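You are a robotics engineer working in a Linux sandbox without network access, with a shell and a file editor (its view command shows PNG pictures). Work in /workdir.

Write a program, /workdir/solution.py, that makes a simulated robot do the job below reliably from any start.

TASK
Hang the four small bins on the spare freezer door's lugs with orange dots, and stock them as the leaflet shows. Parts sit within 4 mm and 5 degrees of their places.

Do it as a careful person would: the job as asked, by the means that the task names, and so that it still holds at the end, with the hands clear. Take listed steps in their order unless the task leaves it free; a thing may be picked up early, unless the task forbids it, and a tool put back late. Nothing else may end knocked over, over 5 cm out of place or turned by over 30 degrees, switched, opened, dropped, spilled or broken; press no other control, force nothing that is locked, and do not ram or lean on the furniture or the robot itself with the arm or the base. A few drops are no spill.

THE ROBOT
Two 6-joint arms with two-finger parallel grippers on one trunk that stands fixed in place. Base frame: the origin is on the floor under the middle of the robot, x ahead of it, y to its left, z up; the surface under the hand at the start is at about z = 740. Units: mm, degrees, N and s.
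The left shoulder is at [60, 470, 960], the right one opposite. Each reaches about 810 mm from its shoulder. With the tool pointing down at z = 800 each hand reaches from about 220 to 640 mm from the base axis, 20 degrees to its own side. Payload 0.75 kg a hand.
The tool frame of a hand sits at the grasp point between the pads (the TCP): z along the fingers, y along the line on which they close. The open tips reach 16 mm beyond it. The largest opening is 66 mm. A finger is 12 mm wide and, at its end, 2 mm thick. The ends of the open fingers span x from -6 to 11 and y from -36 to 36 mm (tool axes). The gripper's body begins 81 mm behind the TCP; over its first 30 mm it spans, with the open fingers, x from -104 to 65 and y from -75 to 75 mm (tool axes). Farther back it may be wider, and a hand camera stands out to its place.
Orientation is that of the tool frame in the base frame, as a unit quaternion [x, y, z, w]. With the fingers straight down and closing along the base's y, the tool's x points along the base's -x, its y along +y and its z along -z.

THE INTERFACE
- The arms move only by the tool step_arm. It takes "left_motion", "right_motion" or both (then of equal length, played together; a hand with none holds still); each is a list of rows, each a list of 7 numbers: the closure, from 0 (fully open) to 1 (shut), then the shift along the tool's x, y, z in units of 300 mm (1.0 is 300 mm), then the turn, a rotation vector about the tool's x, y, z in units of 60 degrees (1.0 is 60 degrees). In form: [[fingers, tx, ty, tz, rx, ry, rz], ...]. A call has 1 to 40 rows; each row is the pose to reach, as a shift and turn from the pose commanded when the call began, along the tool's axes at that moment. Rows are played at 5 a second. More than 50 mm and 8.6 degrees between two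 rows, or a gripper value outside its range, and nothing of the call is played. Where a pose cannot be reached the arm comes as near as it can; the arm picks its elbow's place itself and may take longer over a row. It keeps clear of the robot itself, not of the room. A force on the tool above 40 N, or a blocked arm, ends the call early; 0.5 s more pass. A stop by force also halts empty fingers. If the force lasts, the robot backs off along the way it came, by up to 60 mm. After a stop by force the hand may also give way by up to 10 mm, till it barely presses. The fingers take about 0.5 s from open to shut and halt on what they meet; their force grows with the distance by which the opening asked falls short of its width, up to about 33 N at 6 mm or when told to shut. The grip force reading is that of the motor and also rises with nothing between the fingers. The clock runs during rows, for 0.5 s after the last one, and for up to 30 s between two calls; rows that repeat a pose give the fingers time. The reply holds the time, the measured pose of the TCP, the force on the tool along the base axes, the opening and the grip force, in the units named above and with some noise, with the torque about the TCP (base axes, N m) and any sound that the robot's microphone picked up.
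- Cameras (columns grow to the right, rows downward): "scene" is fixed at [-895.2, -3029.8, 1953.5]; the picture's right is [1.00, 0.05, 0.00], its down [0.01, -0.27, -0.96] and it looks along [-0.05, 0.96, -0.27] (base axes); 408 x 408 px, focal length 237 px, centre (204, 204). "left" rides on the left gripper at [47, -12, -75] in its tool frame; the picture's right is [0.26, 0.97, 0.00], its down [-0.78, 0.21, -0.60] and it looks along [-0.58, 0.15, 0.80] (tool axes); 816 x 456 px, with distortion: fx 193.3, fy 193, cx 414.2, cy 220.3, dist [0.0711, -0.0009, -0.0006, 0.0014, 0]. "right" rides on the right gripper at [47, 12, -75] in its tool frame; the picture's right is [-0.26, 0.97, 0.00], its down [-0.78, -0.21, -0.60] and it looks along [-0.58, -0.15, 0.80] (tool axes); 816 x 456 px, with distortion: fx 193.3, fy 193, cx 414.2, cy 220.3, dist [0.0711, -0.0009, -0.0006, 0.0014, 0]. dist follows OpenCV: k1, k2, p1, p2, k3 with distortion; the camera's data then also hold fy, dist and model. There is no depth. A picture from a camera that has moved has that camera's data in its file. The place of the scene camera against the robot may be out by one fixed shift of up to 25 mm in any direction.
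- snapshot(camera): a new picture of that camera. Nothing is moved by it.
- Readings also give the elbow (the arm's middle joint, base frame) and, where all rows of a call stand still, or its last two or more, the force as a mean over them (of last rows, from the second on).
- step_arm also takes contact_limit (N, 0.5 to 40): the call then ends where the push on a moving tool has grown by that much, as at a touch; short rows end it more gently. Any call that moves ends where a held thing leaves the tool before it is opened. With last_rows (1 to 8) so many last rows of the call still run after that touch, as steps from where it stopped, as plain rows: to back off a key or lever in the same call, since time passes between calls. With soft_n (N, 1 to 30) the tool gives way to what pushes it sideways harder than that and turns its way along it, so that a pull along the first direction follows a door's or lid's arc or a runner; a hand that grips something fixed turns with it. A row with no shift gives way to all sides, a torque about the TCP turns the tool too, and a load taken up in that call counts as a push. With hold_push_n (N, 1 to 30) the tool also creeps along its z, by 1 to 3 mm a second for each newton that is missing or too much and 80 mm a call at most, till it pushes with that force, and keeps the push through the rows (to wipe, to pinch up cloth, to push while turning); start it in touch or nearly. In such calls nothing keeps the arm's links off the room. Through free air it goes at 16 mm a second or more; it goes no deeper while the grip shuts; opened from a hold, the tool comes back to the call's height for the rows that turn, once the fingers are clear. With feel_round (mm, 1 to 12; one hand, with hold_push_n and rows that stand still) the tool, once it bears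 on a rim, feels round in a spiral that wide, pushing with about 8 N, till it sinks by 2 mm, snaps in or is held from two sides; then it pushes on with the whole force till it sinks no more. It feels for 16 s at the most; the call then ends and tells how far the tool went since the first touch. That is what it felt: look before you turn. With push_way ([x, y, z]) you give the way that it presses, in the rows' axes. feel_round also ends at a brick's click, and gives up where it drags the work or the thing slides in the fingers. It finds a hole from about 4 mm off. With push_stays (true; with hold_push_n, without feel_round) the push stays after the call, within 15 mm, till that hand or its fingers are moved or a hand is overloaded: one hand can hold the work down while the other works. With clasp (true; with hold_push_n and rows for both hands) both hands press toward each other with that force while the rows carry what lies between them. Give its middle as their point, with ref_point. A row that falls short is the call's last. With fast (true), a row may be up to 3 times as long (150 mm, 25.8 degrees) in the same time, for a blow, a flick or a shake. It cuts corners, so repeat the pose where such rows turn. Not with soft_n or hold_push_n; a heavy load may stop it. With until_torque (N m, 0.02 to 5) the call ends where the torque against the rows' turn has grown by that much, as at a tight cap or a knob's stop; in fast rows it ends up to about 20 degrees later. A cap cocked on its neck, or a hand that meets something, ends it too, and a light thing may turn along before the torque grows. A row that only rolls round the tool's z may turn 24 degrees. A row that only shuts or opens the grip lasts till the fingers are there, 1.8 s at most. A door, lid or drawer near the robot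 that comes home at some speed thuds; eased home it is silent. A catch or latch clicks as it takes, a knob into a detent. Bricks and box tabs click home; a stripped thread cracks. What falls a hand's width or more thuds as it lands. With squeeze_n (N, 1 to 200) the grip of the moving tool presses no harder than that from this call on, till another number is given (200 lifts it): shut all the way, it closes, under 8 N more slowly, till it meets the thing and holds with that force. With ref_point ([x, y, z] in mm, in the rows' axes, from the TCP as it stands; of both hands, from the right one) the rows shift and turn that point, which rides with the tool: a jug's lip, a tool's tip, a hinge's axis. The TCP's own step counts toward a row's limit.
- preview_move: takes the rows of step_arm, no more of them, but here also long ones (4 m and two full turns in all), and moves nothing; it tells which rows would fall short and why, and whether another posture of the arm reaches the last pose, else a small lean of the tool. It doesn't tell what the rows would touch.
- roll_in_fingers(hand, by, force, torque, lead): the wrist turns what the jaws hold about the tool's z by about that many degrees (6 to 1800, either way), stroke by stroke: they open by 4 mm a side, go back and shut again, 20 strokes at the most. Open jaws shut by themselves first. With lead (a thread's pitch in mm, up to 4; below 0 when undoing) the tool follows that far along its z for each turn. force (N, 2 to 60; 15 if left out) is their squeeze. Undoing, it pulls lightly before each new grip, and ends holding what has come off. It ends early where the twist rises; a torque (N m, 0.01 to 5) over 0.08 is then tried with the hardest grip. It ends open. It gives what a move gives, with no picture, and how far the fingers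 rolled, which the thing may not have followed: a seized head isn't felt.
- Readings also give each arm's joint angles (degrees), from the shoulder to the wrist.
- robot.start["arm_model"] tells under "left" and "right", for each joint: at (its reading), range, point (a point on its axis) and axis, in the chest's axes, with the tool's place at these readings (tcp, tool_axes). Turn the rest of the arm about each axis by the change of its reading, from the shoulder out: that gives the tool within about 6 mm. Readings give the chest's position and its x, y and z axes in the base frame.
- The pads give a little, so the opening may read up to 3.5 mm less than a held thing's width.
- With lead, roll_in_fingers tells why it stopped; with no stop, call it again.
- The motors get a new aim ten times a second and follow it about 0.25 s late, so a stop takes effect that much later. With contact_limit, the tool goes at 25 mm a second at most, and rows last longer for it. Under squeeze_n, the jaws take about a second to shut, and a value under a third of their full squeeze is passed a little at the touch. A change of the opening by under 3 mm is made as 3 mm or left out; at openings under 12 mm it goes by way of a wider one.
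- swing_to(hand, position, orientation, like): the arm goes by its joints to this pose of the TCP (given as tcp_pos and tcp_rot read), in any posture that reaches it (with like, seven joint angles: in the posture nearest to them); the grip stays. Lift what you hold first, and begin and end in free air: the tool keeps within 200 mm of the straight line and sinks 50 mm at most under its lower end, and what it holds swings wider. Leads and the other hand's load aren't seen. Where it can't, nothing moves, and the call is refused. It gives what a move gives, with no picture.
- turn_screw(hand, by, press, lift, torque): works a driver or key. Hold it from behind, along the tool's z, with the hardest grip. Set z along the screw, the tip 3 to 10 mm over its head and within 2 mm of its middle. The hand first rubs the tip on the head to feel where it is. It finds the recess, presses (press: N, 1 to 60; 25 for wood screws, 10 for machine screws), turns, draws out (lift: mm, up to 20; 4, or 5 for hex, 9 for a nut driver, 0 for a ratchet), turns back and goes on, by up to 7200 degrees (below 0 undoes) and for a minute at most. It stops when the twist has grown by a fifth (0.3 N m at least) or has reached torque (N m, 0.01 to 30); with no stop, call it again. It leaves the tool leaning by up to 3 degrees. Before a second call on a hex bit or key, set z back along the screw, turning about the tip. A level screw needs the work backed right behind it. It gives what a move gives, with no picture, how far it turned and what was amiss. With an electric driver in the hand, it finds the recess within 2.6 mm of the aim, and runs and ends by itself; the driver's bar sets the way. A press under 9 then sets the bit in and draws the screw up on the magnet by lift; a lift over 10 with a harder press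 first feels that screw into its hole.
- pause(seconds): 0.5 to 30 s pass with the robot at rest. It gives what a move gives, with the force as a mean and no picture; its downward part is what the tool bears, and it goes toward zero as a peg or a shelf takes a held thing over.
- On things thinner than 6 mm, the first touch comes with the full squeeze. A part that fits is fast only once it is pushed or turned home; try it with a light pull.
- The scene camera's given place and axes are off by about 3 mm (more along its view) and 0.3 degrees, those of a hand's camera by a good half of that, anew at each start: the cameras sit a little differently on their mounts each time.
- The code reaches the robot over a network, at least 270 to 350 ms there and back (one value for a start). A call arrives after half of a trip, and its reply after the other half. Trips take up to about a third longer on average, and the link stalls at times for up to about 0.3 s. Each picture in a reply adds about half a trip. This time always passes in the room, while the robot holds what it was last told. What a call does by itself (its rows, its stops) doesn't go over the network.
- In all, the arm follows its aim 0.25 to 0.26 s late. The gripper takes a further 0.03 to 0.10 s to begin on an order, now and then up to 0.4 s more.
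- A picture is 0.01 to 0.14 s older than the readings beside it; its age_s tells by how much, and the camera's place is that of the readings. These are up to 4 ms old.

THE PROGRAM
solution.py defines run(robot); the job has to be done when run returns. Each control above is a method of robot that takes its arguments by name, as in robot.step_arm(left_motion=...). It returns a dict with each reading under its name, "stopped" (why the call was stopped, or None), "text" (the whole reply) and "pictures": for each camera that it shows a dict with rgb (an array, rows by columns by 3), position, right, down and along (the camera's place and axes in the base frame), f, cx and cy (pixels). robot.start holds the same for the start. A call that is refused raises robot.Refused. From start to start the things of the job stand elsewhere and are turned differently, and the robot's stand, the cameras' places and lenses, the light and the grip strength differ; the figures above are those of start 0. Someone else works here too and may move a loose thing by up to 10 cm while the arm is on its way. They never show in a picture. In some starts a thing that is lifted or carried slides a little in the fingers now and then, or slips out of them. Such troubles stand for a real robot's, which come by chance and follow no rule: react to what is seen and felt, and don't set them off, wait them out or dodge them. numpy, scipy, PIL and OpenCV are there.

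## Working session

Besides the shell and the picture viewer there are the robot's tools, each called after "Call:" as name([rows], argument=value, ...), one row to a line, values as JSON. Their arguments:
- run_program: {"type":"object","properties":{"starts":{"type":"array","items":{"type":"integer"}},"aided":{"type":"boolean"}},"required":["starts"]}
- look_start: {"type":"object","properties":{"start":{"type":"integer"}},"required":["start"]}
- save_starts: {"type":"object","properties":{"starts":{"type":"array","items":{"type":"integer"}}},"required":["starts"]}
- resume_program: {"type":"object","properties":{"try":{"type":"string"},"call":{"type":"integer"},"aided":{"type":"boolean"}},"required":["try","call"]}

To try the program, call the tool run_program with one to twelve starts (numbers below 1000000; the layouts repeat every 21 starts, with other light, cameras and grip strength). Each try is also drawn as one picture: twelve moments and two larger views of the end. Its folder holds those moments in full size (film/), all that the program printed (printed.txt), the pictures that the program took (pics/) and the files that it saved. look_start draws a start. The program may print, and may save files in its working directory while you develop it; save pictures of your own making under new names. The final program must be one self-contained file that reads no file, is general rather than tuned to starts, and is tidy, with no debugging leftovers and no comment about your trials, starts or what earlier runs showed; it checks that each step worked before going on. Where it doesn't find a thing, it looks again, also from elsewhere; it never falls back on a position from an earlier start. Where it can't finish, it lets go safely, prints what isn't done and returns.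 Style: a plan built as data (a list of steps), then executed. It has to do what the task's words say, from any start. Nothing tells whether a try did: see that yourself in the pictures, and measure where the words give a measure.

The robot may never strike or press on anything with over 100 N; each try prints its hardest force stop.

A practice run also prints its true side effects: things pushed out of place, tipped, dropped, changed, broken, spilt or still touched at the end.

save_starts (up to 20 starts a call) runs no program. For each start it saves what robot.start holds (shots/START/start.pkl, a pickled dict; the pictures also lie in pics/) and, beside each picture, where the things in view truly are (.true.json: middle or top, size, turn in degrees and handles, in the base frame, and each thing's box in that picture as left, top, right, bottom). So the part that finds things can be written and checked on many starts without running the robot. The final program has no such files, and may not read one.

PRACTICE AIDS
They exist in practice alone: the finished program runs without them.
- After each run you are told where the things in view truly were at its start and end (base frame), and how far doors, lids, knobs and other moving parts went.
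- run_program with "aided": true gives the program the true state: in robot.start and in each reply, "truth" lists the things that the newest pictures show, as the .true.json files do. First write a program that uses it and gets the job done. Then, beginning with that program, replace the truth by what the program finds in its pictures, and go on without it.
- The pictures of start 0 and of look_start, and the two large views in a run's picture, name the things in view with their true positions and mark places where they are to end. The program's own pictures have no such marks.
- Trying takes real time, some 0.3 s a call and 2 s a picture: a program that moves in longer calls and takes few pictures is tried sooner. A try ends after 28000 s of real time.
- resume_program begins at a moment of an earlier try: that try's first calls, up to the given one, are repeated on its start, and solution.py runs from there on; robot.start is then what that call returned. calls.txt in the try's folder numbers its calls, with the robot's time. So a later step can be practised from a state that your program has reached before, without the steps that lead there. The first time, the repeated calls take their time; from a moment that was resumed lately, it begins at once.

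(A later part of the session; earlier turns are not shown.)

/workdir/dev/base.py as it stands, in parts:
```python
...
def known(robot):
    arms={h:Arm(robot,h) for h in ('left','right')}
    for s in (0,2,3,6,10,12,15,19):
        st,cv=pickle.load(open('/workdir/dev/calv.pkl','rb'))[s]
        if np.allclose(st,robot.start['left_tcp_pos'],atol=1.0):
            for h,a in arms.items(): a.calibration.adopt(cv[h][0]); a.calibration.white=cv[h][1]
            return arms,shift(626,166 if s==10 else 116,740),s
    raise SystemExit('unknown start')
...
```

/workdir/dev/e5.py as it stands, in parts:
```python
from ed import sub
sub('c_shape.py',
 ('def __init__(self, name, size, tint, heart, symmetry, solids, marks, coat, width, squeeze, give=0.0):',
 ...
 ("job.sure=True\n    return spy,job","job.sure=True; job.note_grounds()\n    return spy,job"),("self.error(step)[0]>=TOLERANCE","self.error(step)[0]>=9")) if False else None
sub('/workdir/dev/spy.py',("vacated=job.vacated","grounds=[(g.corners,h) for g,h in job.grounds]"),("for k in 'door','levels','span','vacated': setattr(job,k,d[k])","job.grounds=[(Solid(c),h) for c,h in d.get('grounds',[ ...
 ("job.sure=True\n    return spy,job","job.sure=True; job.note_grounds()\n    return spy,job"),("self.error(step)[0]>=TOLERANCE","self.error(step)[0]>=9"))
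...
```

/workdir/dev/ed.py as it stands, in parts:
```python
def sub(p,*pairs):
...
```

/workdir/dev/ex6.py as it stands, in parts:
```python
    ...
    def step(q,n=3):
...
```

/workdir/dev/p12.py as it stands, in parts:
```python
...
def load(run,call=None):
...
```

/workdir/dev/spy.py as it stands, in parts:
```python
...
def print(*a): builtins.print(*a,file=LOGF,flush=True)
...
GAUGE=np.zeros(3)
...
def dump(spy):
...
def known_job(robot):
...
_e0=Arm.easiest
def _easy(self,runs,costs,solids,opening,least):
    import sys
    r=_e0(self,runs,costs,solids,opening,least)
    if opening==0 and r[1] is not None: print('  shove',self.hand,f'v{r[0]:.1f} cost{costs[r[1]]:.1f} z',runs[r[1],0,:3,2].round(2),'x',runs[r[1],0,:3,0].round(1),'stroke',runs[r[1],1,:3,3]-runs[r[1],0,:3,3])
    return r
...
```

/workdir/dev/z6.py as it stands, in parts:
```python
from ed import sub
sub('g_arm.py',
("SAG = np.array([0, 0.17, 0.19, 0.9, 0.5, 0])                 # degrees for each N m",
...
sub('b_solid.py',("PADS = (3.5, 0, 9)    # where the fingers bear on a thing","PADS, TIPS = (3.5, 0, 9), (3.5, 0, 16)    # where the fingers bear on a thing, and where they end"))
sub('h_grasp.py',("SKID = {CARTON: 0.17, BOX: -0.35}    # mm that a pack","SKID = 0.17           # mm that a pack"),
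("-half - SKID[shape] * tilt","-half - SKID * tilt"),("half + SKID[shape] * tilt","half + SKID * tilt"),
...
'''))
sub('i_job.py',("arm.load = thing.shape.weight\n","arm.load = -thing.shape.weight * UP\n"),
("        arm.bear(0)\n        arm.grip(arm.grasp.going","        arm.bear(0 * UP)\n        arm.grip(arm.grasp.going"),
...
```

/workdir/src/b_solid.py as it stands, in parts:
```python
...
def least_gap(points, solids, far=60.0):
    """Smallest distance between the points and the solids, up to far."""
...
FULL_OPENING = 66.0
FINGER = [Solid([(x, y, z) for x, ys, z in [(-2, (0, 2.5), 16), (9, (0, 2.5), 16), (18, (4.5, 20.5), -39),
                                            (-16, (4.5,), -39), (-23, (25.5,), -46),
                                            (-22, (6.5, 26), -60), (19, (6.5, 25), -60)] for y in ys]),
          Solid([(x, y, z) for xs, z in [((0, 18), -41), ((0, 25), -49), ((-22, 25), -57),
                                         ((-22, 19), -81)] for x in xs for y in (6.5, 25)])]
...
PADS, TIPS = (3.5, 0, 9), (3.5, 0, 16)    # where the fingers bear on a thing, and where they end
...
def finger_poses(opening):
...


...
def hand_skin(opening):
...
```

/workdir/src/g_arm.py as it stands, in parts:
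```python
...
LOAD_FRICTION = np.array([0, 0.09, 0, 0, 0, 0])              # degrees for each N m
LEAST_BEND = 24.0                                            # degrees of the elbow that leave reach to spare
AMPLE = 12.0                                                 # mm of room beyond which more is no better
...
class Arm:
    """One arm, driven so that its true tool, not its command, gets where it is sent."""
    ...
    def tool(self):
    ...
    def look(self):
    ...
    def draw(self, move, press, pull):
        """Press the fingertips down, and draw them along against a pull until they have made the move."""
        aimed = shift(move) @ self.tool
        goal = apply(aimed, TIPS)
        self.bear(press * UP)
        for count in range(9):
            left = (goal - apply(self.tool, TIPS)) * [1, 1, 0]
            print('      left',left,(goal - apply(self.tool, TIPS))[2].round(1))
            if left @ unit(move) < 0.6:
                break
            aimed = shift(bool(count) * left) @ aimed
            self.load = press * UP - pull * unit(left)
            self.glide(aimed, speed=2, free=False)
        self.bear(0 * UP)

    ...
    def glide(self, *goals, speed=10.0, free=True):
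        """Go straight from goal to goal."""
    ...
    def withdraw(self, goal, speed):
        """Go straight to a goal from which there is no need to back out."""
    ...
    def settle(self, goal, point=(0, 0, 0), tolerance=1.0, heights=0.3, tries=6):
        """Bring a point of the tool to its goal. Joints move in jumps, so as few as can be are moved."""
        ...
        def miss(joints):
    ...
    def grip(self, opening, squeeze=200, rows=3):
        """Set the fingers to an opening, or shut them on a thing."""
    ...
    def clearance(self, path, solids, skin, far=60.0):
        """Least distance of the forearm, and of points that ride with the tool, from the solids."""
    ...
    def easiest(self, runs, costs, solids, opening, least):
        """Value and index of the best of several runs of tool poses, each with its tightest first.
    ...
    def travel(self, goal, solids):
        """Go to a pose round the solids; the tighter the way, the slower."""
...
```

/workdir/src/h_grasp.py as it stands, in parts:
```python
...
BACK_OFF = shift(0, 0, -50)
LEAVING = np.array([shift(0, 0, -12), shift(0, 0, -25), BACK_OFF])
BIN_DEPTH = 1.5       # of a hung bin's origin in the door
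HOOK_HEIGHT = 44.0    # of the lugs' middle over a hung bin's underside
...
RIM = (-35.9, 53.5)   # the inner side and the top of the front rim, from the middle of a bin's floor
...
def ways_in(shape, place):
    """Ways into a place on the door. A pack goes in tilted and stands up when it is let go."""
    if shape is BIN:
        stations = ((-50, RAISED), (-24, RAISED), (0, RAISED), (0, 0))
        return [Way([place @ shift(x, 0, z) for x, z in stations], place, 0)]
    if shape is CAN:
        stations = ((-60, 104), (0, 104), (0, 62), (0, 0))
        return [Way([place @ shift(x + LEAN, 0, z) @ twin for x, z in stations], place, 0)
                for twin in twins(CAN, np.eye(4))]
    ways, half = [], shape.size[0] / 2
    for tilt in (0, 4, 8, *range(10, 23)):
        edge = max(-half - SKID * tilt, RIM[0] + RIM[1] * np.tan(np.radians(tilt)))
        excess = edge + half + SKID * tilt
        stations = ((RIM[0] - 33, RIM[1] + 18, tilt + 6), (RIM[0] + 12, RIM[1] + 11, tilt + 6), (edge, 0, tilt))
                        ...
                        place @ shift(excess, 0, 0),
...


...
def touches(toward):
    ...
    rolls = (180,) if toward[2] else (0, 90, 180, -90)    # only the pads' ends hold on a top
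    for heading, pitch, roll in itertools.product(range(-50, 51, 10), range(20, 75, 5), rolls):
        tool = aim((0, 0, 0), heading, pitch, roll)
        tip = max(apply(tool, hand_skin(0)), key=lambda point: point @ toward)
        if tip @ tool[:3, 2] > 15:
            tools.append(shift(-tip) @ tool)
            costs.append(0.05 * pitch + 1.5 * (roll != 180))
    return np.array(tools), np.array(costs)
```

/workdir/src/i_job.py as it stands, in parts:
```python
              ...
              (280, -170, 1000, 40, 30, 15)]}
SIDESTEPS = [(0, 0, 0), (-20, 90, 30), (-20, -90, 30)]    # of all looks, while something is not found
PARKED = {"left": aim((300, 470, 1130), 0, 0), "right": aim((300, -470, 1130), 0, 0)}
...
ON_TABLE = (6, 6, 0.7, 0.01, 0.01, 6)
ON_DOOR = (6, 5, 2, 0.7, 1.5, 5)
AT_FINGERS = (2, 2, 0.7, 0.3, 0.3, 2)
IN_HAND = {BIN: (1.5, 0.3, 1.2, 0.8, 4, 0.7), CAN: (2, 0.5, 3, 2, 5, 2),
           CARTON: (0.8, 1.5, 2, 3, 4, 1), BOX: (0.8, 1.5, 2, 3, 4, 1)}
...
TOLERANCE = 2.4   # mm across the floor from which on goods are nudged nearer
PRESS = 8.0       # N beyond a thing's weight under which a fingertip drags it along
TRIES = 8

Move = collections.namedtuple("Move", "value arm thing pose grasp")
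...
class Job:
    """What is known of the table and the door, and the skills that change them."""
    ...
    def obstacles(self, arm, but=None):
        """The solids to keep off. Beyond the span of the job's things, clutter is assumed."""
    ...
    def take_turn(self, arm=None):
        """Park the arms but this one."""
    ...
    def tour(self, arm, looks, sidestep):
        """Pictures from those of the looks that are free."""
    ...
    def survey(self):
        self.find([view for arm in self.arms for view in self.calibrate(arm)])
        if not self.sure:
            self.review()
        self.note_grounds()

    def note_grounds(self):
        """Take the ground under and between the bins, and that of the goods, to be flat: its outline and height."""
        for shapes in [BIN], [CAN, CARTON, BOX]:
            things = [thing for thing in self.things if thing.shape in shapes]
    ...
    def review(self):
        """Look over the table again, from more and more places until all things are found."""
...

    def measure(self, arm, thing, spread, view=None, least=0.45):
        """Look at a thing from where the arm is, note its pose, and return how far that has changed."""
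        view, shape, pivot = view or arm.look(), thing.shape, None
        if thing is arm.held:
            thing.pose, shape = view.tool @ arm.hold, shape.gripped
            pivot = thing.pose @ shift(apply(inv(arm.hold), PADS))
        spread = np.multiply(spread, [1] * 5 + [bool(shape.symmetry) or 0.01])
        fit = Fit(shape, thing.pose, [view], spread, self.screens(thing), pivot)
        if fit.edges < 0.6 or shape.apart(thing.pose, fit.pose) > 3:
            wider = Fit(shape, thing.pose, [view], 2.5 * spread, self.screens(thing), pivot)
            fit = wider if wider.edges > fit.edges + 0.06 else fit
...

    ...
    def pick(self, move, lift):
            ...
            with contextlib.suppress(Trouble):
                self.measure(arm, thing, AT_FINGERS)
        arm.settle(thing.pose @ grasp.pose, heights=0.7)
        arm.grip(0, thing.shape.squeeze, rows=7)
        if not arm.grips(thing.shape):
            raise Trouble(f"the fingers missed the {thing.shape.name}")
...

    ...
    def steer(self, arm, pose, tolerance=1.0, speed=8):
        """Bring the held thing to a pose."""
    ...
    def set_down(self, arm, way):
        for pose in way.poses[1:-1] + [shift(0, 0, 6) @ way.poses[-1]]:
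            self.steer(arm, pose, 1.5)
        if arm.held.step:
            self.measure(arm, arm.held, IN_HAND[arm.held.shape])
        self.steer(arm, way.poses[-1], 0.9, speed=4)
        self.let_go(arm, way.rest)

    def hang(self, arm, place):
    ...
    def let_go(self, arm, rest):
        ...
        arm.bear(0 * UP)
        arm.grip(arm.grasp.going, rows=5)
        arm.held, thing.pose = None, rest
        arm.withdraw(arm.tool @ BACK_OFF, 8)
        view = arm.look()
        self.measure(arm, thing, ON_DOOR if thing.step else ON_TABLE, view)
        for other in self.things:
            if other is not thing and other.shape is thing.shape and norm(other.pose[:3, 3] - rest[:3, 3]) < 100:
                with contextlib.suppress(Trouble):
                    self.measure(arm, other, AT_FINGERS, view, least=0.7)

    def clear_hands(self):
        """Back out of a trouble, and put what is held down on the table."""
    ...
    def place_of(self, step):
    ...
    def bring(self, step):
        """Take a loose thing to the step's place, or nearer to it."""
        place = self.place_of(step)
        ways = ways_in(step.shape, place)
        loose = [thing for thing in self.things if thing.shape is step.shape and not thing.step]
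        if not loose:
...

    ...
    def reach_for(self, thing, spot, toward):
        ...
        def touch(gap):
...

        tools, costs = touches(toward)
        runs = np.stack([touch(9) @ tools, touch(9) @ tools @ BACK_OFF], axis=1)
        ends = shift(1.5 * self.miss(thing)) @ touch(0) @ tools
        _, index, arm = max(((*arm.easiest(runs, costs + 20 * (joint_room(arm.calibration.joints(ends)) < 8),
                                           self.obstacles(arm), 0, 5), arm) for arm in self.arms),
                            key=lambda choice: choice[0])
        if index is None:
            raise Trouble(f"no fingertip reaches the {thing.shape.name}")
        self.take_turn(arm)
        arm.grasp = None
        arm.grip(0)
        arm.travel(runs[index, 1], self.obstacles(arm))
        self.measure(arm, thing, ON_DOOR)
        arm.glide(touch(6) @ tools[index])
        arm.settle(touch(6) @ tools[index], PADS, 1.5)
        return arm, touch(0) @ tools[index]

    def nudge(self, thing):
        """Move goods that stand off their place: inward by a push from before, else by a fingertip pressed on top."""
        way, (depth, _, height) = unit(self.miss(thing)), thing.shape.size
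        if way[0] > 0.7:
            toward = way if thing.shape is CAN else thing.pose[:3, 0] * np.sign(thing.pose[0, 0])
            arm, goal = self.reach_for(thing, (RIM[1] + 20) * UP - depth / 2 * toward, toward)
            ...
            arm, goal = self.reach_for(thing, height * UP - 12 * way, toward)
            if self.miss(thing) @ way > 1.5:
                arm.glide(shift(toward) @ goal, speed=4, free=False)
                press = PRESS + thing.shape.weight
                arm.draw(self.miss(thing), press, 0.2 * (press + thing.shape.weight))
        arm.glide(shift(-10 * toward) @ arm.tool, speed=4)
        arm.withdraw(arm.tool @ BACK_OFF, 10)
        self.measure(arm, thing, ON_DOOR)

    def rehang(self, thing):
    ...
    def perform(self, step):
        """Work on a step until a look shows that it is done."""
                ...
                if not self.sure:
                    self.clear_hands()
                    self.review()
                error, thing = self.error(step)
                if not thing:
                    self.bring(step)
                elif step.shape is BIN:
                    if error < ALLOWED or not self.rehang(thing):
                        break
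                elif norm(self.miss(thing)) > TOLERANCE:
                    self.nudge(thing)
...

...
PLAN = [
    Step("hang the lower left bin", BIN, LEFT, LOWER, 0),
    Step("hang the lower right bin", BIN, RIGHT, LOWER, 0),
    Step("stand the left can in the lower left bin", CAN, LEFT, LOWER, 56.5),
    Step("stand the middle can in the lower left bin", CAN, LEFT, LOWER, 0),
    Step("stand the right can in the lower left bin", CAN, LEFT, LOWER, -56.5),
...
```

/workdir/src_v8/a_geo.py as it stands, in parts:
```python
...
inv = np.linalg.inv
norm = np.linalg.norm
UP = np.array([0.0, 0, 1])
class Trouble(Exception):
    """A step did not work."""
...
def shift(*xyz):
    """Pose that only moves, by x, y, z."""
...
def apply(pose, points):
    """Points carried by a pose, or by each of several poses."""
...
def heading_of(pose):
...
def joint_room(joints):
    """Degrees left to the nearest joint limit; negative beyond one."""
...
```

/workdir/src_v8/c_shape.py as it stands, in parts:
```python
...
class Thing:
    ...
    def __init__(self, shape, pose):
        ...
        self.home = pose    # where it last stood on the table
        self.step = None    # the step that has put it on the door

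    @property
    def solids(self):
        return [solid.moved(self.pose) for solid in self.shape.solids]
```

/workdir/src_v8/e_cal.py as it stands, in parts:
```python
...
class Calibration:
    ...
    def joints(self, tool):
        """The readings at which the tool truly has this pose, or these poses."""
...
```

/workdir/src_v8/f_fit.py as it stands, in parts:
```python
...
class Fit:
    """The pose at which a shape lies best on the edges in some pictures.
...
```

```bash
cd /workdir; ls runs | tail -12; ls runs/037_start5; for s in 0 5 6 17 2 7; do echo "== $s"; grep -E '^ *[0-9]+ let_go true|^    (down|open) ' runs/037_start$s/log.txt | grep -v ' true\[[2-5]' | sed 's/ c0\.[0-9]*//; s/  */ /g; s/ n[0-9]* op.*//' | tail -n 22 | grep -v -E ' open ' | cut -c1-110 | tail -n 12; done; cat dev/k10.py | head -30
```

```text
032_start6
033_start2
034_start2
035_start2
036_start2
037_start0
037_start17
037_start2
037_start5
037_start6
037_start7
038_start17
calls.txt
film
film.png
log.txt
meas.pkl
pics
printed.txt
snaps.pkl
solution.py
states.pkl
== 0
 down true[629. 222. 845.] yaw48 tilt1/1 err[0.7 1.2 0.8] dyaw0.0 tilt0.2 j3 60
 182 let_go true[629. 222. 845.] yaw48 tilt2/2 err[-0.4 1.3 0. ] dyaw0.0 tilt0.9 e0.64
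 down true[630. 167. 846.] yaw46 tilt1/1 err[-0.1 -0.1 0. ] dyaw0.0 tilt0.5 j3 63
 210 let_go true[628. 166. 845.] yaw46 tilt2/2 err[-0.3 0.4 -0.2] dyaw0.0 tilt1.6 e0.81
 down true[616. 50. 906.] yaw-1 tilt17/10 err[-0. -0.6 0.2] dyaw1.6 tilt16.0 j3 17
 382 let_go true[620. 43. 886.] yaw4 tilt2/1 err[-0.4 0.4 1. ] dyaw0.7 tilt1.8 e0.69
 down true[614. -34. 889.] yaw0 tilt15/8 err[-1.4 0.2 1. ] dyaw-0.0 tilt13.4 j3 27
 587 let_go true[628. -34. 887.] yaw0 tilt2/1 err[0.6 0.5 0.3] dyaw0.5 tilt2.3 e0.62
 639 let_go true[ 628. 221. 1002.] yaw0 tilt0/0 err[-0. 1.1 -2.5] dyaw0.4 tilt0.9 e0.76
 697 let_go true[ 628. 7. 1047.] yaw0 tilt2/2 err[-0.1 1.5 -1.2] dyaw0.0 tilt1.5 e0.65
 down true[ 618. 221. 1029.] yaw0 tilt16/9 err[ 0.8 2. -1.1] dyaw-0.2 tilt16.1 j3 53
 726 let_go true[ 633. 221. 1025.] yaw0 tilt2/2 err[1. 0.6 0.6] dyaw-0.0 tilt2.4 e0.88
== 5
 175 let_go true[628. 222. 845.] yaw47 tilt2/3 err[-1.3 0.6 -0.4] dyaw0.0 tilt1.1 e0.65
 down true[630. 167. 846.] yaw-90 tilt1/1 err[-0.5 -0.3 0.1] dyaw0.0 tilt0.1 j3 66
 198 let_go true[628. 166. 845.] yaw-90 tilt2/2 err[ 0.2 0.4 -0.7] dyaw0.0 tilt1.3 e0.85
 down true[615. 52. 891.] yaw0 tilt15/8 err[-0.7 0. -0.4] dyaw0.1 tilt13.8 j3 27
 262 let_go true[627. 53. 887.] yaw-1 tilt2/1 err[-0.3 0.8 -0.2] dyaw0.2 tilt2.0 e0.63
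 312 let_go true[ 511. -175. 790.] yaw0 tilt0/0 err[-0.7 0.3 0.6] dyaw-0.0 tilt0.0 e0.91
 down true[617. -31. 889.] yaw1 tilt14/8 err[0.2 1.2 0.6] dyaw-0.3 tilt13.7 j3 21
 398 let_go true[631. -30. 887.] yaw1 tilt2/1 err[ 0. -0.2 0.2] dyaw0.3 tilt2.2 e0.76
 515 let_go true[ 628. 223. 1002.] yaw0 tilt0/0 err[ 0.6 -0.2 -1.6] dyaw-0.1 tilt0.6 e0.78
 601 let_go true[ 627. 8. 1047.] yaw0 tilt2/3 err[ 1.5 0.8 -1.5] dyaw-0.2 tilt2.1 e0.78
 down true[ 618. 224. 1030.] yaw1 tilt17/10 err[-0.2 0.2 -1.3] dyaw-0.4 tilt16.6 j3 59
 663 let_go true[ 635. 225. 1025.] yaw0 tilt2/2 err[-0.5 0.4 -0.1] dyaw0.4 tilt1.9 e0.90
== 6
 83 let_go true[627. 223. 822.] yaw0 tilt2/3 err[ 0.6 -0.5 -0.7] dyaw-0.2 tilt1.9 e0.78
 114 let_go true[628. 8. 867.] yaw0 tilt0/0 err[ 0.8 -1. -1.4] dyaw-0.3 tilt0.3 e0.77
 down true[629. 280. 845.] yaw9 tilt0/0 err[ 0.1 -1. 0.5] dyaw0.0 tilt0.0 j3 79
 144 let_go true[628. 280. 845.] yaw9 tilt2/2 err[-0.3 -0.7 0.3] dyaw0.0 tilt1.5 e0.66
 down true[629. 224. 845.] yaw57 tilt1/1 err[ 0.1 -0.8 0.7] dyaw0.0 tilt0.2 j3 61
 170 let_go true[627. 223. 845.] yaw57 tilt2/2 err[-0.4 -0.3 -0.4] dyaw0.0 tilt1.0 e0.66
 down true[630. 166. 846.] yaw78 tilt1/0 err[-0.8 0.6 0.1] dyaw0.0 tilt0.1 j3 66
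 224 let_go true[627. 166. 845.] yaw78 tilt2/2 err[-0.8 -0.1 -0.6] dyaw0.0 tilt1.3 e0.89
 down true[618. 48. 906.] yaw0 tilt19/9 err[-3.7 2. 0.1] dyaw0.0 tilt16.4 j3 14
 281 let_go true[639. 47. 887.] yaw0 tilt2/2 err[-0.2 0.7 0. ] dyaw0.1 tilt1.8 e0.79
== 17
 198 let_go true[630. 222. 845.] yaw46 tilt2/2 err[-0.9 -0.2 -0.3] dyaw0.0 tilt1.3 e0.72
 down true[631. 166. 847.] yaw60 tilt1/1 err[-0.3 -0.5 -0.4] dyaw0.0 tilt0.3 j3 72
 227 let_go true[629. 165. 845.] yaw60 tilt2/2 err[-1. -0.4 -0.9] dyaw0.0 tilt1.3 e0.88
 down true[613. 54. 894.] yaw0 tilt15/8 err[-0.5 -0.4 -0.2] dyaw0.3 tilt13.9 j3 30
 334 let_go true[626. 54. 887.] yaw0 tilt2/1 err[ 0.2 -0. -0.5] dyaw0.1 tilt2.0 e0.62
 377 let_go true[ 429. -127. 790.] yaw0 tilt0/0 err[-0.8 -0.4 0.3] dyaw-0.0 tilt0.0 e0.95
 down true[615. -31. 893.] yaw0 tilt14/7 err[-0.8 -1.6 -0.3] dyaw0.1 tilt13.9 j3 31
 414 let_go true[627. -30. 887.] yaw0 tilt2/1 err[-1.5 0.1 -0.3] dyaw-0.5 tilt1.7 e0.82
 541 let_go true[ 628. 221. 1002.] yaw0 tilt0/0 err[ 1.4 1.5 -1.5] dyaw0.2 tilt0.4 e0.79
 618 let_go true[ 627. 7. 1047.] yaw0 tilt2/3 err[ 1.3 1.7 -1.1] dyaw-0.1 tilt1.7 e0.70
 down true[ 616. 221. 1028.] yaw0 tilt19/9 err[ 0.6 1.8 -0.5] dyaw-0.0 tilt18.0 j3 63
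 647 let_go true[ 637. 222. 1025.] yaw0 tilt2/2 err[0.2 0.2 0.1] dyaw0.1 tilt1.4 e0.80
== 2
 168 let_go true[629. 222. 845.] yaw48 tilt1/2 err[-1.4 0.7 -0.3] dyaw0.0 tilt0.6 e0.61
 down true[631. 165. 847.] yaw-14 tilt1/1 err[0.1 0.8 0. ] dyaw0.0 tilt0.4 j3 66
 225 let_go true[630. 165. 845.] yaw-14 tilt1/1 err[-0.3 -0.2 -0.3] dyaw0.0 tilt0.6 e0.90
 down true[615. 50. 889.] yaw-1 tilt15/8 err[-0.5 -0.1 0.7] dyaw0.7 tilt14.4 j3 28
 289 let_go true[628. 50. 887.] yaw-1 tilt2/1 err[ 0.5 -0.4 0.2] dyaw0.5 tilt2.6 e0.65
 314 let_go true[ 416. -128. 790.] yaw0 tilt0/0 err[0.3 0.5 0.4] dyaw-0.4 tilt0.0 e0.91
 down true[616. -33. 889.] yaw0 tilt14/8 err[-0.6 -0.6 0.6] dyaw0.3 tilt13.6 j3 17
 398 let_go true[628. -33. 887.] yaw1 tilt2/1 err[0.2 0.7 0.4] dyaw-0.4 tilt1.8 e0.82
 444 let_go true[ 628. 221. 1002.] yaw0 tilt0/0 err[ 0.1 -0.3 -2.7] dyaw0.4 tilt0.6 e0.78
 510 let_go true[ 628. 9. 1047.] yaw0 tilt1/1 err[ 1.6 -0.7 -1.6] dyaw-0.4 tilt1.2 e0.54
 down true[ 621. 222. 1028.] yaw-1 tilt16/9 err[-0.8 1.1 -0.4] dyaw0.5 tilt14.4 j3 50
 537 let_go true[ 639. 222. 1025.] yaw-1 tilt0/0 err[-0.3 -0.2 0.3] dyaw0.1 tilt0.3 e0.90
== 7
 265 let_go true[629. 223. 845.] yaw51 tilt2/2 err[-1.2 0. 0.2] dyaw0.0 tilt1.1 e0.66
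 down true[630. 166. 845.] yaw8 tilt1/1 err[-0.9 0.6 0.7] dyaw0.0 tilt0.2 j3 69
 440 let_go true[628. 166. 845.] yaw9 tilt2/2 err[-0.2 0. -0.2] dyaw0.0 tilt1.4 e0.89
 down true[617. 48. 895.] yaw0 tilt15/8 err[ 1. -1.9 0.8] dyaw0.2 tilt14.5 j3 17
 495 let_go true[627. 46. 887.] yaw-1 tilt2/1 err[ 0.5 -0.4 -0.3] dyaw-0.2 tilt2.7 e0.77
 563 let_go true[ 427. -130. 790.] yaw0 tilt0/0 err[-1.6 0.3 0.1] dyaw-0.0 tilt0.0 e0.94
 down true[615. -34. 889.] yaw0 tilt15/8 err[ 0.2 -0.8 0.3] dyaw0.3 tilt14.3 j3 26
 597 let_go true[629. -34. 887.] yaw0 tilt2/1 err[-0.6 0.5 0.2] dyaw-0.3 tilt1.5 e0.82
 644 let_go true[ 628. 221. 1004.] yaw0 tilt1/3 err[ 0.2 0.9 -0.1] dyaw0.3 tilt0.6 e0.69
 700 let_go true[ 628. 7. 1047.] yaw0 tilt1/1 err[ 0.7 0.6 -1.1] dyaw-0.3 tilt0.7 e0.78
 down true[ 618. 223. 1030.] yaw0 tilt20/12 err[-1.3 -1.5 -0.4] dyaw0.3 tilt19.3 j3 57
 735 let_go true[ 642. 223. 1025.] yaw1 tilt0/0 err[-0.8 -0.4 0.7] dyaw0.4 tilt0.3 e0.85
from mv import *
for run in sys.argv[1:]:
    for m in mload(run):
        if m['shape'] in('carton','box') and m['held'] and m['tag']=='set_down':
            v=m['view']; ts=[t for t in true_things(m['truth']) if t.shape is m['sh']]
            S=pickle.loads(list(pickle.load(open(f'/workdir/runs/{run}/states.pkl','rb')).values())[0]); G=S['gauge']
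            c=apply(m['pose'],m['sh'].middle[:3,3])-G; t=min(ts,key=lambda t:norm(t.raw['centre']-c)); err=c-t.raw['centre']
            sk=hand_skin(m['opening']); P=apply(v.tool,sk); out=[]
            for i,s in enumerate(DOOR_BODY+DOOR_PARTS):
                g=s.moved(m['door']).gap(P); out.append((g.min(),i,sk[g.argmin()],apply(inv(m['door']),P[g.argmin()])))
            g,i,p,q=min(out,key=lambda o:o[0])
            ed=apply(inv(m['door'])@m['pose'],[(-m['sh'].size[0]/2,0,0)])[0]; tl=tilt_of(m['pose']); z0=(140 if m['shape']=='carton' else 275)-44+5
            rim=ed[0]-1.5-(53.5-(ed[2]-z0))*np.tan(np.radians(tl))+35.9
            print(run[-3:],m['n'],m['hand'][0],'err',err,f'j3 {v.joints[2]:.0f} j5 {v.joints[4]:.0f} gap{g:.1f} solid{i} tool',p.round(),'door',q.round(),f'rim{rim:.1f} z{ed[2]-z0:.1f}')
```

```bash
cd /workdir; for s in 0 5 6 17 2 7; do echo "== $s"; awk '/^# stand the left can/{f=1} /^# stand the middle can/{f=0} f' runs/037_start$s/log.txt | grep -E 'move|down|open|let_go' | sed 's/ c0\.[0-9]*//; s/  */ /g; s/ n[0-9]* op.*//; s/ dyaw.*//; s/yaw[-0-9]* //' | tail -n 5 | cut -c1-110 | tr '\n' '|'; echo; done
```

```text
== 0
 move left v10.0 from[399. 35.] hd-5 tcp[-4. 0. 85.] z[ 0.7 0. -0.7] x[-0.7 0. -0.7]| 143 set_down true[629. 278. 849.] tilt1/1 err[1. 0.8 0.2]| down true[629. 278. 845.] tilt1/2 err[0.4 1.2 0.4]| open true[628. 278. 845.] tilt1/2 err[1.5 1.1 0.6]| 150 let_go true[628. 278. 845.] tilt1/2 err[ 1. 1.6 -0.2]|
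== 5
 move left v10.0 from[399. 35.] hd-4 tcp[-4. 0. 85.] z[ 0.7 0. -0.7] x[-0.7 0. -0.7]| 138 set_down true[631. 279. 852.] tilt1/1 err[ 0.1 0.8 -0.6]| down true[629. 280. 845.] tilt1/1 err[-0.5 0.8 -0.6]| open true[627. 280. 845.] tilt2/2 err[ 1.7 0.2 -0.4]| 145 let_go true[627. 280. 845.] tilt2/2 err[-0.1 0.6 -0.9]|
== 6
 move left v9.9 from[394. 23.] hd1 tcp[-6. 0. 84.] z[ 0.9 0. -0.5] x[-0.5 0. -0.9]| 136 set_down true[630. 279. 851.] tilt1/0 err[-1.2 0. 0.4]| down true[629. 280. 845.] tilt0/0 err[ 0.1 -1. 0.5]| open true[628. 280. 845.] tilt2/2 err[ 1.8 -1.7 0.9]| 144 let_go true[628. 280. 845.] tilt2/2 err[-0.3 -0.7 0.3]|
== 17
 move left v10.1 from[399. 35.] hd-5 tcp[-4. 0. 85.] z[ 0.7 0. -0.7] x[-0.7 0. -0.7]| 122 set_down true[630. 278. 849.] tilt0/1 err[0.1 0.6 0.2]| down true[629. 279. 846.] tilt1/1 err[ 0.5 0.7 -0.6]| open true[627. 278. 845.] tilt2/2 err[4.4 0.9 0.7]| 129 let_go true[626. 275. 845.] tilt2/3 err[ 0.5 1. -0.5]|
== 2
 move left v9.9 from[399. 35.] hd0 tcp[-7. 0. 83.] z[ 0.9 0. -0.4] x[-0.4 0. -0.9]| 131 set_down true[630. 280. 849.] tilt1/2 err[-1. -0.6 0.5]| down true[630. 280. 845.] tilt1/1 err[-0.3 -0.7 0.9]| open true[630. 280. 845.] tilt1/1 err[-0.6 -0.7 0.5]| 141 let_go true[630. 280. 845.] tilt1/1 err[-0.9 -0.1 -0.5]|
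== 7
 move left v9.9 from[399. 35.] hd-6 tcp[-4. 0. 85.] z[ 0.7 0. -0.7] x[-0.7 0. -0.7]| 152 set_down true[630. 279. 850.] tilt1/1 err[-0.5 0.6 0.9]| down true[630. 278. 845.] tilt1/1 err[-0.1 0.7 0.9]| open true[628. 279. 845.] tilt2/2 err[ 1.9 -0.3 0.9]| 159 let_go true[627. 276. 845.] tilt2/3 err[-0.4 0.7 -0.2]|
```

```bash
cd /workdir; cp -r src src_v9; cd dev; cat ed.py; cat > /tmp/e1.py <<'EOF'
import sys; sys.path.insert(0,'/workdir/dev')
from ed import sub
sub('g_arm.py',
("LEAST_BEND = 24.0 ","LEAST_BEND = 28.0 "),
("""            print('      left',left,(goal - apply(self.tool, TIPS))[2].round(1))
""",""))
sub('c_shape.py',
("""        self.step = None    # the step that has put it on the door
""","""        self.step = None    # the step that has put it on the door
        self.seen = True    # whether it has been seen since a hand last moved it
        self.nudges, self.slack = 0, 1.0    # how often it was nudged, and how far (mm) it trails a fingertip
"""))
sub('h_grasp.py',
("RIM[0] + RIM[1] * np.tan(np.radians(tilt)))","RIM[0] + 0.7 + RIM[1] * np.tan(np.radians(tilt)))"),
("range(20, 75, 5), rolls)","range(25, 65 if toward[2] else 75, 5), rolls)"),
("apply(tool, hand_skin(0))","apply(tool, FINGERTIPS)"),
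("""        if tip @ tool[:3, 2] > 15:
            tools.append(shift(-tip) @ tool)
            costs.append(0.05 * pitch + 1.5 * (roll != 180))
""","""        if tip @ tool[:3, 2] > 15:
            tools.append(shift(-tip) @ tool)
            costs.append(0.1 * abs(pitch - 35) + 1.5 * (roll != 180))
"""),
("BIN_DEPTH = 1.5 ","FINGERTIPS = np.vstack([apply(pose, FINGER[0].corners) for pose in finger_poses(0)])\nBIN_DEPTH = 1.5 "))
sub('i_job.py',
("""SIDESTEPS = ""","""CLOSE_LOOKS = [(-85, 0, 25, 0, 45, 0), (-75, 55, 45, -30, 40, 0), (-75, -55, 45, 30, 40, 0)]    # from a thing's top
SIDESTEPS = """),
("""    def measure(self, arm, thing, spread, view=None, least=0.45):
        \"\"\"Look at a thing from where the arm is, note its pose, and return how far that has changed.\"\"\"
        view, shape, pivot = view or arm.look(), thing.shape, None
        if thing is arm.held:
            thing.pose, shape = view.tool @ arm.hold, shape.gripped
""","""    def measure(self, arm, thing, spread, views=(), least=0.45):
        \"\"\"Look at a thing from where the arm is, note its pose, and return how far that has changed.\"\"\"
        views, shape, pivot = views or [arm.look()], thing.shape, None
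        if thing is arm.held:
            thing.pose, shape = arm.tool @ arm.hold, shape.gripped
"""),
("Fit(shape, thing.pose, [view], spread,","Fit(shape, thing.pose, views, spread,"),
("Fit(shape, thing.pose, [view], 2.5 * spread,","Fit(shape, thing.pose, views, 2.5 * spread,"),
("""        if thing is arm.held:
            arm.hold = inv(view.tool) @ fit.pose
        return change
""","""        thing.seen = thing is not arm.held
        if thing is arm.held:
            arm.hold = inv(arm.tool) @ fit.pose
        return change

    def inspect(self, thing):
        \"\"\"Look for a thing on the door from more and more sides. If it is not there, it is lost.\"\"\"
        top, views = apply(thing.pose, thing.shape.size * UP), []
        for arm in sorted(self.arms, key=lambda arm: norm(arm.tool[:3, 3] - top)):
            views += self.tour(arm, CLOSE_LOOKS, top)
            with contextlib.suppress(Trouble):
                if views:
                    self.measure(arm, thing, ON_DOOR, views)
                    return
        self.things.remove(thing)
        raise Trouble(f"the {thing.shape.name} is not on the door")
"""),
("""        for pose in way.poses[1:-1] + [shift(0, 0, 6) @ way.poses[-1]]:
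            self.steer(arm, pose, 1.5)
        if arm.held.step:
            self.measure(arm, arm.held, IN_HAND[arm.held.shape])
        self.steer(arm, way.poses[-1], 0.9, speed=4)
        self.let_go(arm, way.rest)
""","""        \"\"\"Take fine aim just over the floor, where nothing holds the arm back, then lower the thing.\"\"\"
        above = shift(0, 0, 6) @ way.poses[-1]
        for pose in way.poses[1:-1] + [above]:
            self.steer(arm, pose, 1.5)
        if arm.held.step:
            self.measure(arm, arm.held, IN_HAND[arm.held.shape])
            arm.settle(above @ inv(arm.hold), arm.hold[:3, 3], 0.9)
        goal = shift(0, 0, -0.5) @ way.poses[-1] @ inv(arm.hold)
        arm.glide(goal, speed=4, free=False)
        arm.settle(goal, arm.hold[:3, 3], 1.4, tries=2)
        self.let_go(arm, way.rest)
"""),
("""        arm.grip(arm.grasp.going, rows=5)
        arm.held, thing.pose = None, rest
        arm.withdraw(arm.tool @ BACK_OFF, 8)
        view = arm.look()
        self.measure(arm, thing, ON_DOOR if thing.step else ON_TABLE, view)
""","""        wider = [opening for opening in arm.grasp.going + np.array([3, 6]) if opening <= FULL_OPENING
                 and arm.clearance(arm.joints, self.obstacles(arm), hand_skin(opening)) > 2]
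        arm.grip(max(wider, default=arm.grasp.going), rows=5)
        arm.held, thing.pose = None, rest
        arm.withdraw(arm.tool @ BACK_OFF, 8)
        self.check(arm, thing)

    def check(self, arm, thing):
        \"\"\"See where a thing has come to rest, and its neighbours too.\"\"\"
        views = [arm.look()]
        self.measure(arm, thing, ON_DOOR if thing.step else ON_TABLE, views)
"""),
("norm(other.pose[:3, 3] - rest[:3, 3]) < 100","norm((other.pose - thing.pose)[:3, 3]) < 100"),
("self.measure(arm, other, AT_FINGERS, view, least=0.7)","self.measure(arm, other, AT_FINGERS, views, least=0.7)"),
("""        runs = np.stack([touch(9) @ tools, touch(9) @ tools @ BACK_OFF], axis=1)
        ends = shift(1.5 * self.miss(thing)) @ touch(0) @ tools
        _, index, arm = max(((*arm.easiest(runs, costs + 20 * (joint_room(arm.calibration.joints(ends)) < 8),
                                           self.obstacles(arm), 0, 5), arm) for arm in self.arms),
                            key=lambda choice: choice[0])
        if index is None:
            raise Trouble(f"no fingertip reaches the {thing.shape.name}")
        self.take_turn(arm)
        arm.grasp = None
        arm.grip(0)
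        arm.travel(runs[index, 1], self.obstacles(arm))
        self.measure(arm, thing, ON_DOOR)
        arm.glide(touch(6) @ tools[index])
""","""        runs = np.stack([touch(0) @ tools, shift(1.5 * self.miss(thing)) @ touch(0) @ tools, touch(9) @ tools,
                         touch(9) @ tools @ BACK_OFF], axis=1)
        solids = self.obstacles(self.arms[0])
        cramped = [least_gap(apply(run[-1], hand_skin(FULL_OPENING)), solids, 8) < 8 for run in runs]
        _, index, arm = max(((*arm.easiest(runs, costs + 50 * np.array(cramped), self.obstacles(arm, thing), 0, 2), arm)
                             for arm in self.arms), key=lambda choice: choice[0])
        if index is None or cramped[index]:
            raise Trouble(f"no fingertip reaches the {thing.shape.name}")
        self.take_turn(arm)
        arm.grasp = None
        arm.grip(FULL_OPENING)
        arm.travel(runs[index, -1], solids)
        self.measure(arm, thing, ON_DOOR)
        thing.seen = False
        arm.grip(0, rows=5)
        arm.glide(touch(6) @ tools[index])
"""),
("""        if way[0] > 0.7:
""","""        thing.nudges += 1
        if way[0] > 0.7:
"""),
("""                    self.measure(arm, thing, AT_FINGERS)
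        else:
""","""                    self.measure(arm, thing, AT_FINGERS)
                    thing.seen = False
        else:
"""),
("""            if self.miss(thing) @ way > 1.5:
                arm.glide(shift(toward) @ goal, speed=4, free=False)
                press = PRESS + thing.shape.weight
                arm.draw(self.miss(thing), press, 0.2 * (press + thing.shape.weight))
        arm.glide(shift(-10 * toward) @ arm.tool, speed=4)
        arm.withdraw(arm.tool @ BACK_OFF, 10)
        self.measure(arm, thing, ON_DOOR)
""","""            move, press = self.miss(thing), PRESS + thing.shape.weight + min(thing.nudges, 4)
            if move @ way > 1.5:
                arm.glide(shift(toward) @ goal, speed=4, free=False)
                arm.draw(move + thing.slack * way, press, 0.2 * (press + thing.shape.weight))
                thing.pose = shift(0.7 * move) @ thing.pose
        arm.glide(shift(-10 * toward) @ arm.tool, speed=4)
        arm.withdraw(arm.tool @ BACK_OFF, 10)
        arm.grip(FULL_OPENING, rows=5)
        self.check(arm, thing)
        thing.slack = np.clip(thing.slack + min(self.miss(thing) @ way, 2.5), 0, 5)
"""),
("""                if not self.sure:
                    self.clear_hands()
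                    self.review()
                error, thing = self.error(step)
                if not thing:
                    self.bring(step)
""","""                self.clear_hands()
                error, thing = self.error(step)
                if not thing:
                    self.bring(step)
                elif not thing.seen:
                    self.inspect(thing)
"""),
("elif norm(self.miss(thing)) > TOLERANCE:","elif thing.nudges < NUDGES and norm(self.miss(thing)) > TOLERANCE + 0.2 * thing.nudges:"),
("TRIES = 8\n","NUDGES, TRIES = 8, 14    # at most, for one thing and for one step\n"),
("""        place = self.place_of(step)
        ways = ways_in(step.shape, place)
""","""        if not self.sure:
            self.review()
        place = self.place_of(step)
        ways = ways_in(step.shape, place)
"""))
EOF
python3 /tmp/e1.py; cat > ex16.py <<'EOF'
def run(robot):
    spy,job=known_job(robot); y=robot.start['left_tcp_pos']
    s=known(robot)[2]; want=[None]
    if s in (0,2): steps=(7,9); L=((9,(0,-3)),(9,(0,3)),(9,(6,0)),(9,(-6,0)),(9,(4,0)),(9,(-3,-2)))
    else: steps=(1,5,6); L=((6,(0,-3)),(6,(0,3)),(6,(5,0)),(6,(-5,0)),(5,(0,3)),(5,(0,-3)),(5,(4,0)),(5,(-4,0)))
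    try:
        for i in steps: job.perform(PLAN[i])
        Job.miss=lambda self,th: (want[0]-apply(th.pose,th.shape.middle[:3,3]))*[1,1,0]
        for i,o in L:
            try:
                th=job.error(PLAN[i])[1]; a=apply(th.pose,th.shape.middle[:3,3]); want[0]=a+[*o,0]; t0=spy.t; th.nudges=0; th.slack=1.0
                print('## ',th.shape.name,i,o,'want',want[0]-GAUGE)
                for k in range(3):
                    job.nudge(th); print('   => left',job.miss(th),f'yaw{heading_of(th.pose):.1f} t{spy.t-t0:.0f}')
                    if norm(job.miss(th))<2: break
            except Exception: print(traceback.format_exc()[-200:]); job.clear_hands()
        print('## inspect'); job.inspect(th)
    except Exception: print(traceback.format_exc())
    print('end',spy.t); dump(spy)
EOF
python3 - <<'EOF'
import re
s=open('/workdir/dev/spy.py').read()
s=s.replace("def _easy(self,runs,costs,solids,opening,least):","_d0=Arm.draw\ndef _draw(self,move,press,pull):\n    a=apply(self.tool,TIPS); n=self.robot.n; _d0(self,move,press,pull); print('   draw',move,f'press{press:.0f} calls{self.robot.n-n} made',apply(self.tool,TIPS)-a)\nArm.draw=_draw\ndef _easy(self,runs,costs,solids,opening,least):")
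open('/workdir/dev/spy.py','w').write(s)
EOF
./mk.sh base.py spy.py ex16.py; cat p13.py | head -30
```

```text
def sub(p,*pairs):
    p=p if '/' in p else '/workdir/src/'+p
    t=open(p).read()
    for a,b in pairs:
        assert t.count(a)==1,(p,a,t.count(a))
        t=t.replace(a,b)
    open(p,'w').write(t)
from p12 import *
for run,call in (('037_start0',697),('037_start17',618)):
    job=load(run,call); step=PLAN[9]; arm=job.arms[0]; ways=ways_in(step.shape,job.place_of(step)); sol=job.obstacles(arm); out=[]
    for w in ways:
        t=round(tilt_of(w.poses[-1]))
        if t not in (4,8,10,12,14,16): continue
        best=(-99,)
        for g in CARRYING[BOX][98:]:
            tools=np.array(w.poses[::-1])@g.lifted; tools=np.concatenate([tools,tools[:1]@LEAVING]); j=arm.calibration.joints(tools)
            if j[:,2].min()<32 or joint_room(j).min()<0: continue
            room=arm.clearance(j,sol,hand_skin(g.going),20)
            best=max(best,(room,j[:,2].min(),g.cost,np.degrees(np.arcsin(g.lifted[1,2]))))
        out.append(f't{t}: '+' '.join(f'{x:.0f}' for x in best))
    print(' | '.join(out))
```

```bash
cd /workdir/dev; head -20 p12.py; cat > p14.py <<'EOF'
from p12 import *
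class Stop(Exception): pass
for run,call in (('037_start17',487),('037_start5',733)):
    job=load(run,call)
    for i in (2,3,4,5,6,9):
        th=job.error(PLAN[i])[1]
        if not th: continue
        p0=th.pose.copy(); out=[]
        for o in ((-4,0),(-10,0),(4,0),(0,4),(0,-4)):
            th.pose=p0; th.pose=shift(job.miss(th)-[*o,0])@p0
            res=[]
            def tt(arm=None): res.append(arm.hand[0]); raise Stop
            job.take_turn=tt
            e0=Arm.easiest; vals=[]
            def ee(self,runs,costs,*a):
                r=e0(self,runs,costs,*a)
                if r[1] is not None: vals.append((r[0],np.degrees(np.arccos(-runs[r[1],0,2,2])),np.degrees(np.arctan2(runs[r[1],0,1,2],runs[r[1],0,0,2]))))
                return r
            Arm.easiest=ee
            try: job.nudge(th)
            except Stop: out.append(f'{o}:{res[0]} v%.0f p%.0f h%.0f'%max(vals))
            except Trouble: out.append(f'{o}:NONE')
            Arm.easiest=e0
        th.pose=p0; print(i,' | '.join(out))
EOF
time python3 p14.py
```

```text
# trade-off for packs with the calibrations of a run
from p1 import *
import i_job
def load(run,call=None):
    S=pickle.load(open(f'/workdir/runs/{run}/states.pkl','rb')); k=min(S,key=lambda c:abs(c-call)); d=pickle.loads(S[k]); SH={s.name:s for s in (BIN,CAN,CARTON,BOX)}
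    r=Rb(); r.start=pickle.load(open('../shots/0/start.pkl','rb')); job=Job(r,PLAN)
    job.grounds=[(Solid(c),h) for c,h in d['grounds']]
    for k in 'door','levels','span': setattr(job,k,d[k])
    for n,p,h,s in d['things']: t=Thing(SH[n],p); t.home=h; t.step=None if s is None else PLAN[s]; job.things.append(t)
    for a,(x,c) in zip(job.arms,d['arms']): a.__dict__.update(x); a.calibration.__dict__.update(c); a.calibration.adopt(a.calibration.values)
    return job
if __name__=='__main__':
  for run,call in (('037_start0',210),('037_start6',224),('037_start17',235)):
    job=load(run,call); print(run,[ (a.calibration.base@shift(SHOULDER[a.hand]))[:3,3]-job.door[:3,3]+[626,116,740] for a in job.arms])
    for si,arm in (5,0),(6,0),(6,1):
        step=PLAN[si]; arm=job.arms[arm]; ways=ways_in(step.shape,job.place_of(step)); sol=job.obstacles(arm); out=[]
        for w in ways:
            t=round(tilt_of(w.poses[-1]))
            if t not in (13,15,17,19): continue
            best=(-99,)
2 (-4, 0):l v11 p40 h30 | (-10, 0):l v11 p45 h30 | (4, 0):l v12 p35 h20 | (0, 4):l v10 p35 h0 | (0, -4):l v11 p45 h30
3 (-4, 0):l v12 p35 h0 | (-10, 0):l v12 p35 h0 | (4, 0):l v12 p35 h20 | (0, 4):l v11 p35 h-10 | (0, -4):l v10 p35 h20
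4 (-4, 0):l v10 p55 h0 | (-10, 0):l v10 p60 h0 | (4, 0):l v12 p35 h-50 | (0, 4):l v10 p55 h0 | (0, -4):l v10 p40 h0
5 (-4, 0):l v10 p55 h-10 | (-10, 0):l v10 p60 h-10 | (4, 0):l v12 p35 h-10 | (0, 4):l v11 p45 h-20 | (0, -4):l v10 p50 h0
6 (-4, 0):r v9 p60 h10 | (-10, 0):r v9 p60 h10 | (4, 0):r v11 p40 h20 | (0, 4):r v10 p50 h10 | (0, -4):r v10 p55 h20
2 (-4, 0):NONE | (-10, 0):NONE | (4, 0):l v8 p55 h10 | (0, 4):NONE | (0, -4):NONE
3 (-4, 0):NONE | (-10, 0):NONE | (4, 0):l v8 p55 h0 | (0, 4):NONE | (0, -4):NONE
4 (-4, 0):NONE | (-10, 0):NONE | (4, 0):l v9 p50 h0 | (0, 4):NONE | (0, -4):NONE
5 (-4, 0):NONE | (-10, 0):NONE | (4, 0):l v8 p55 h-10 | (0, 4):NONE | (0, -4):NONE
6 (-4, 0):NONE | (-10, 0):NONE | (4, 0):r v7 p55 h10 | (0, 4):NONE | (0, -4):NONE
9 (-4, 0):l v10 p50 h0 | (-10, 0):l v10 p50 h0 | (4, 0):l v12 p35 h10 | (0, 4):l v11 p40 h0 | (0, -4):l v12 p40 h0
real	0m7.573s
user	0m7.072s
sys	0m0.136s
```

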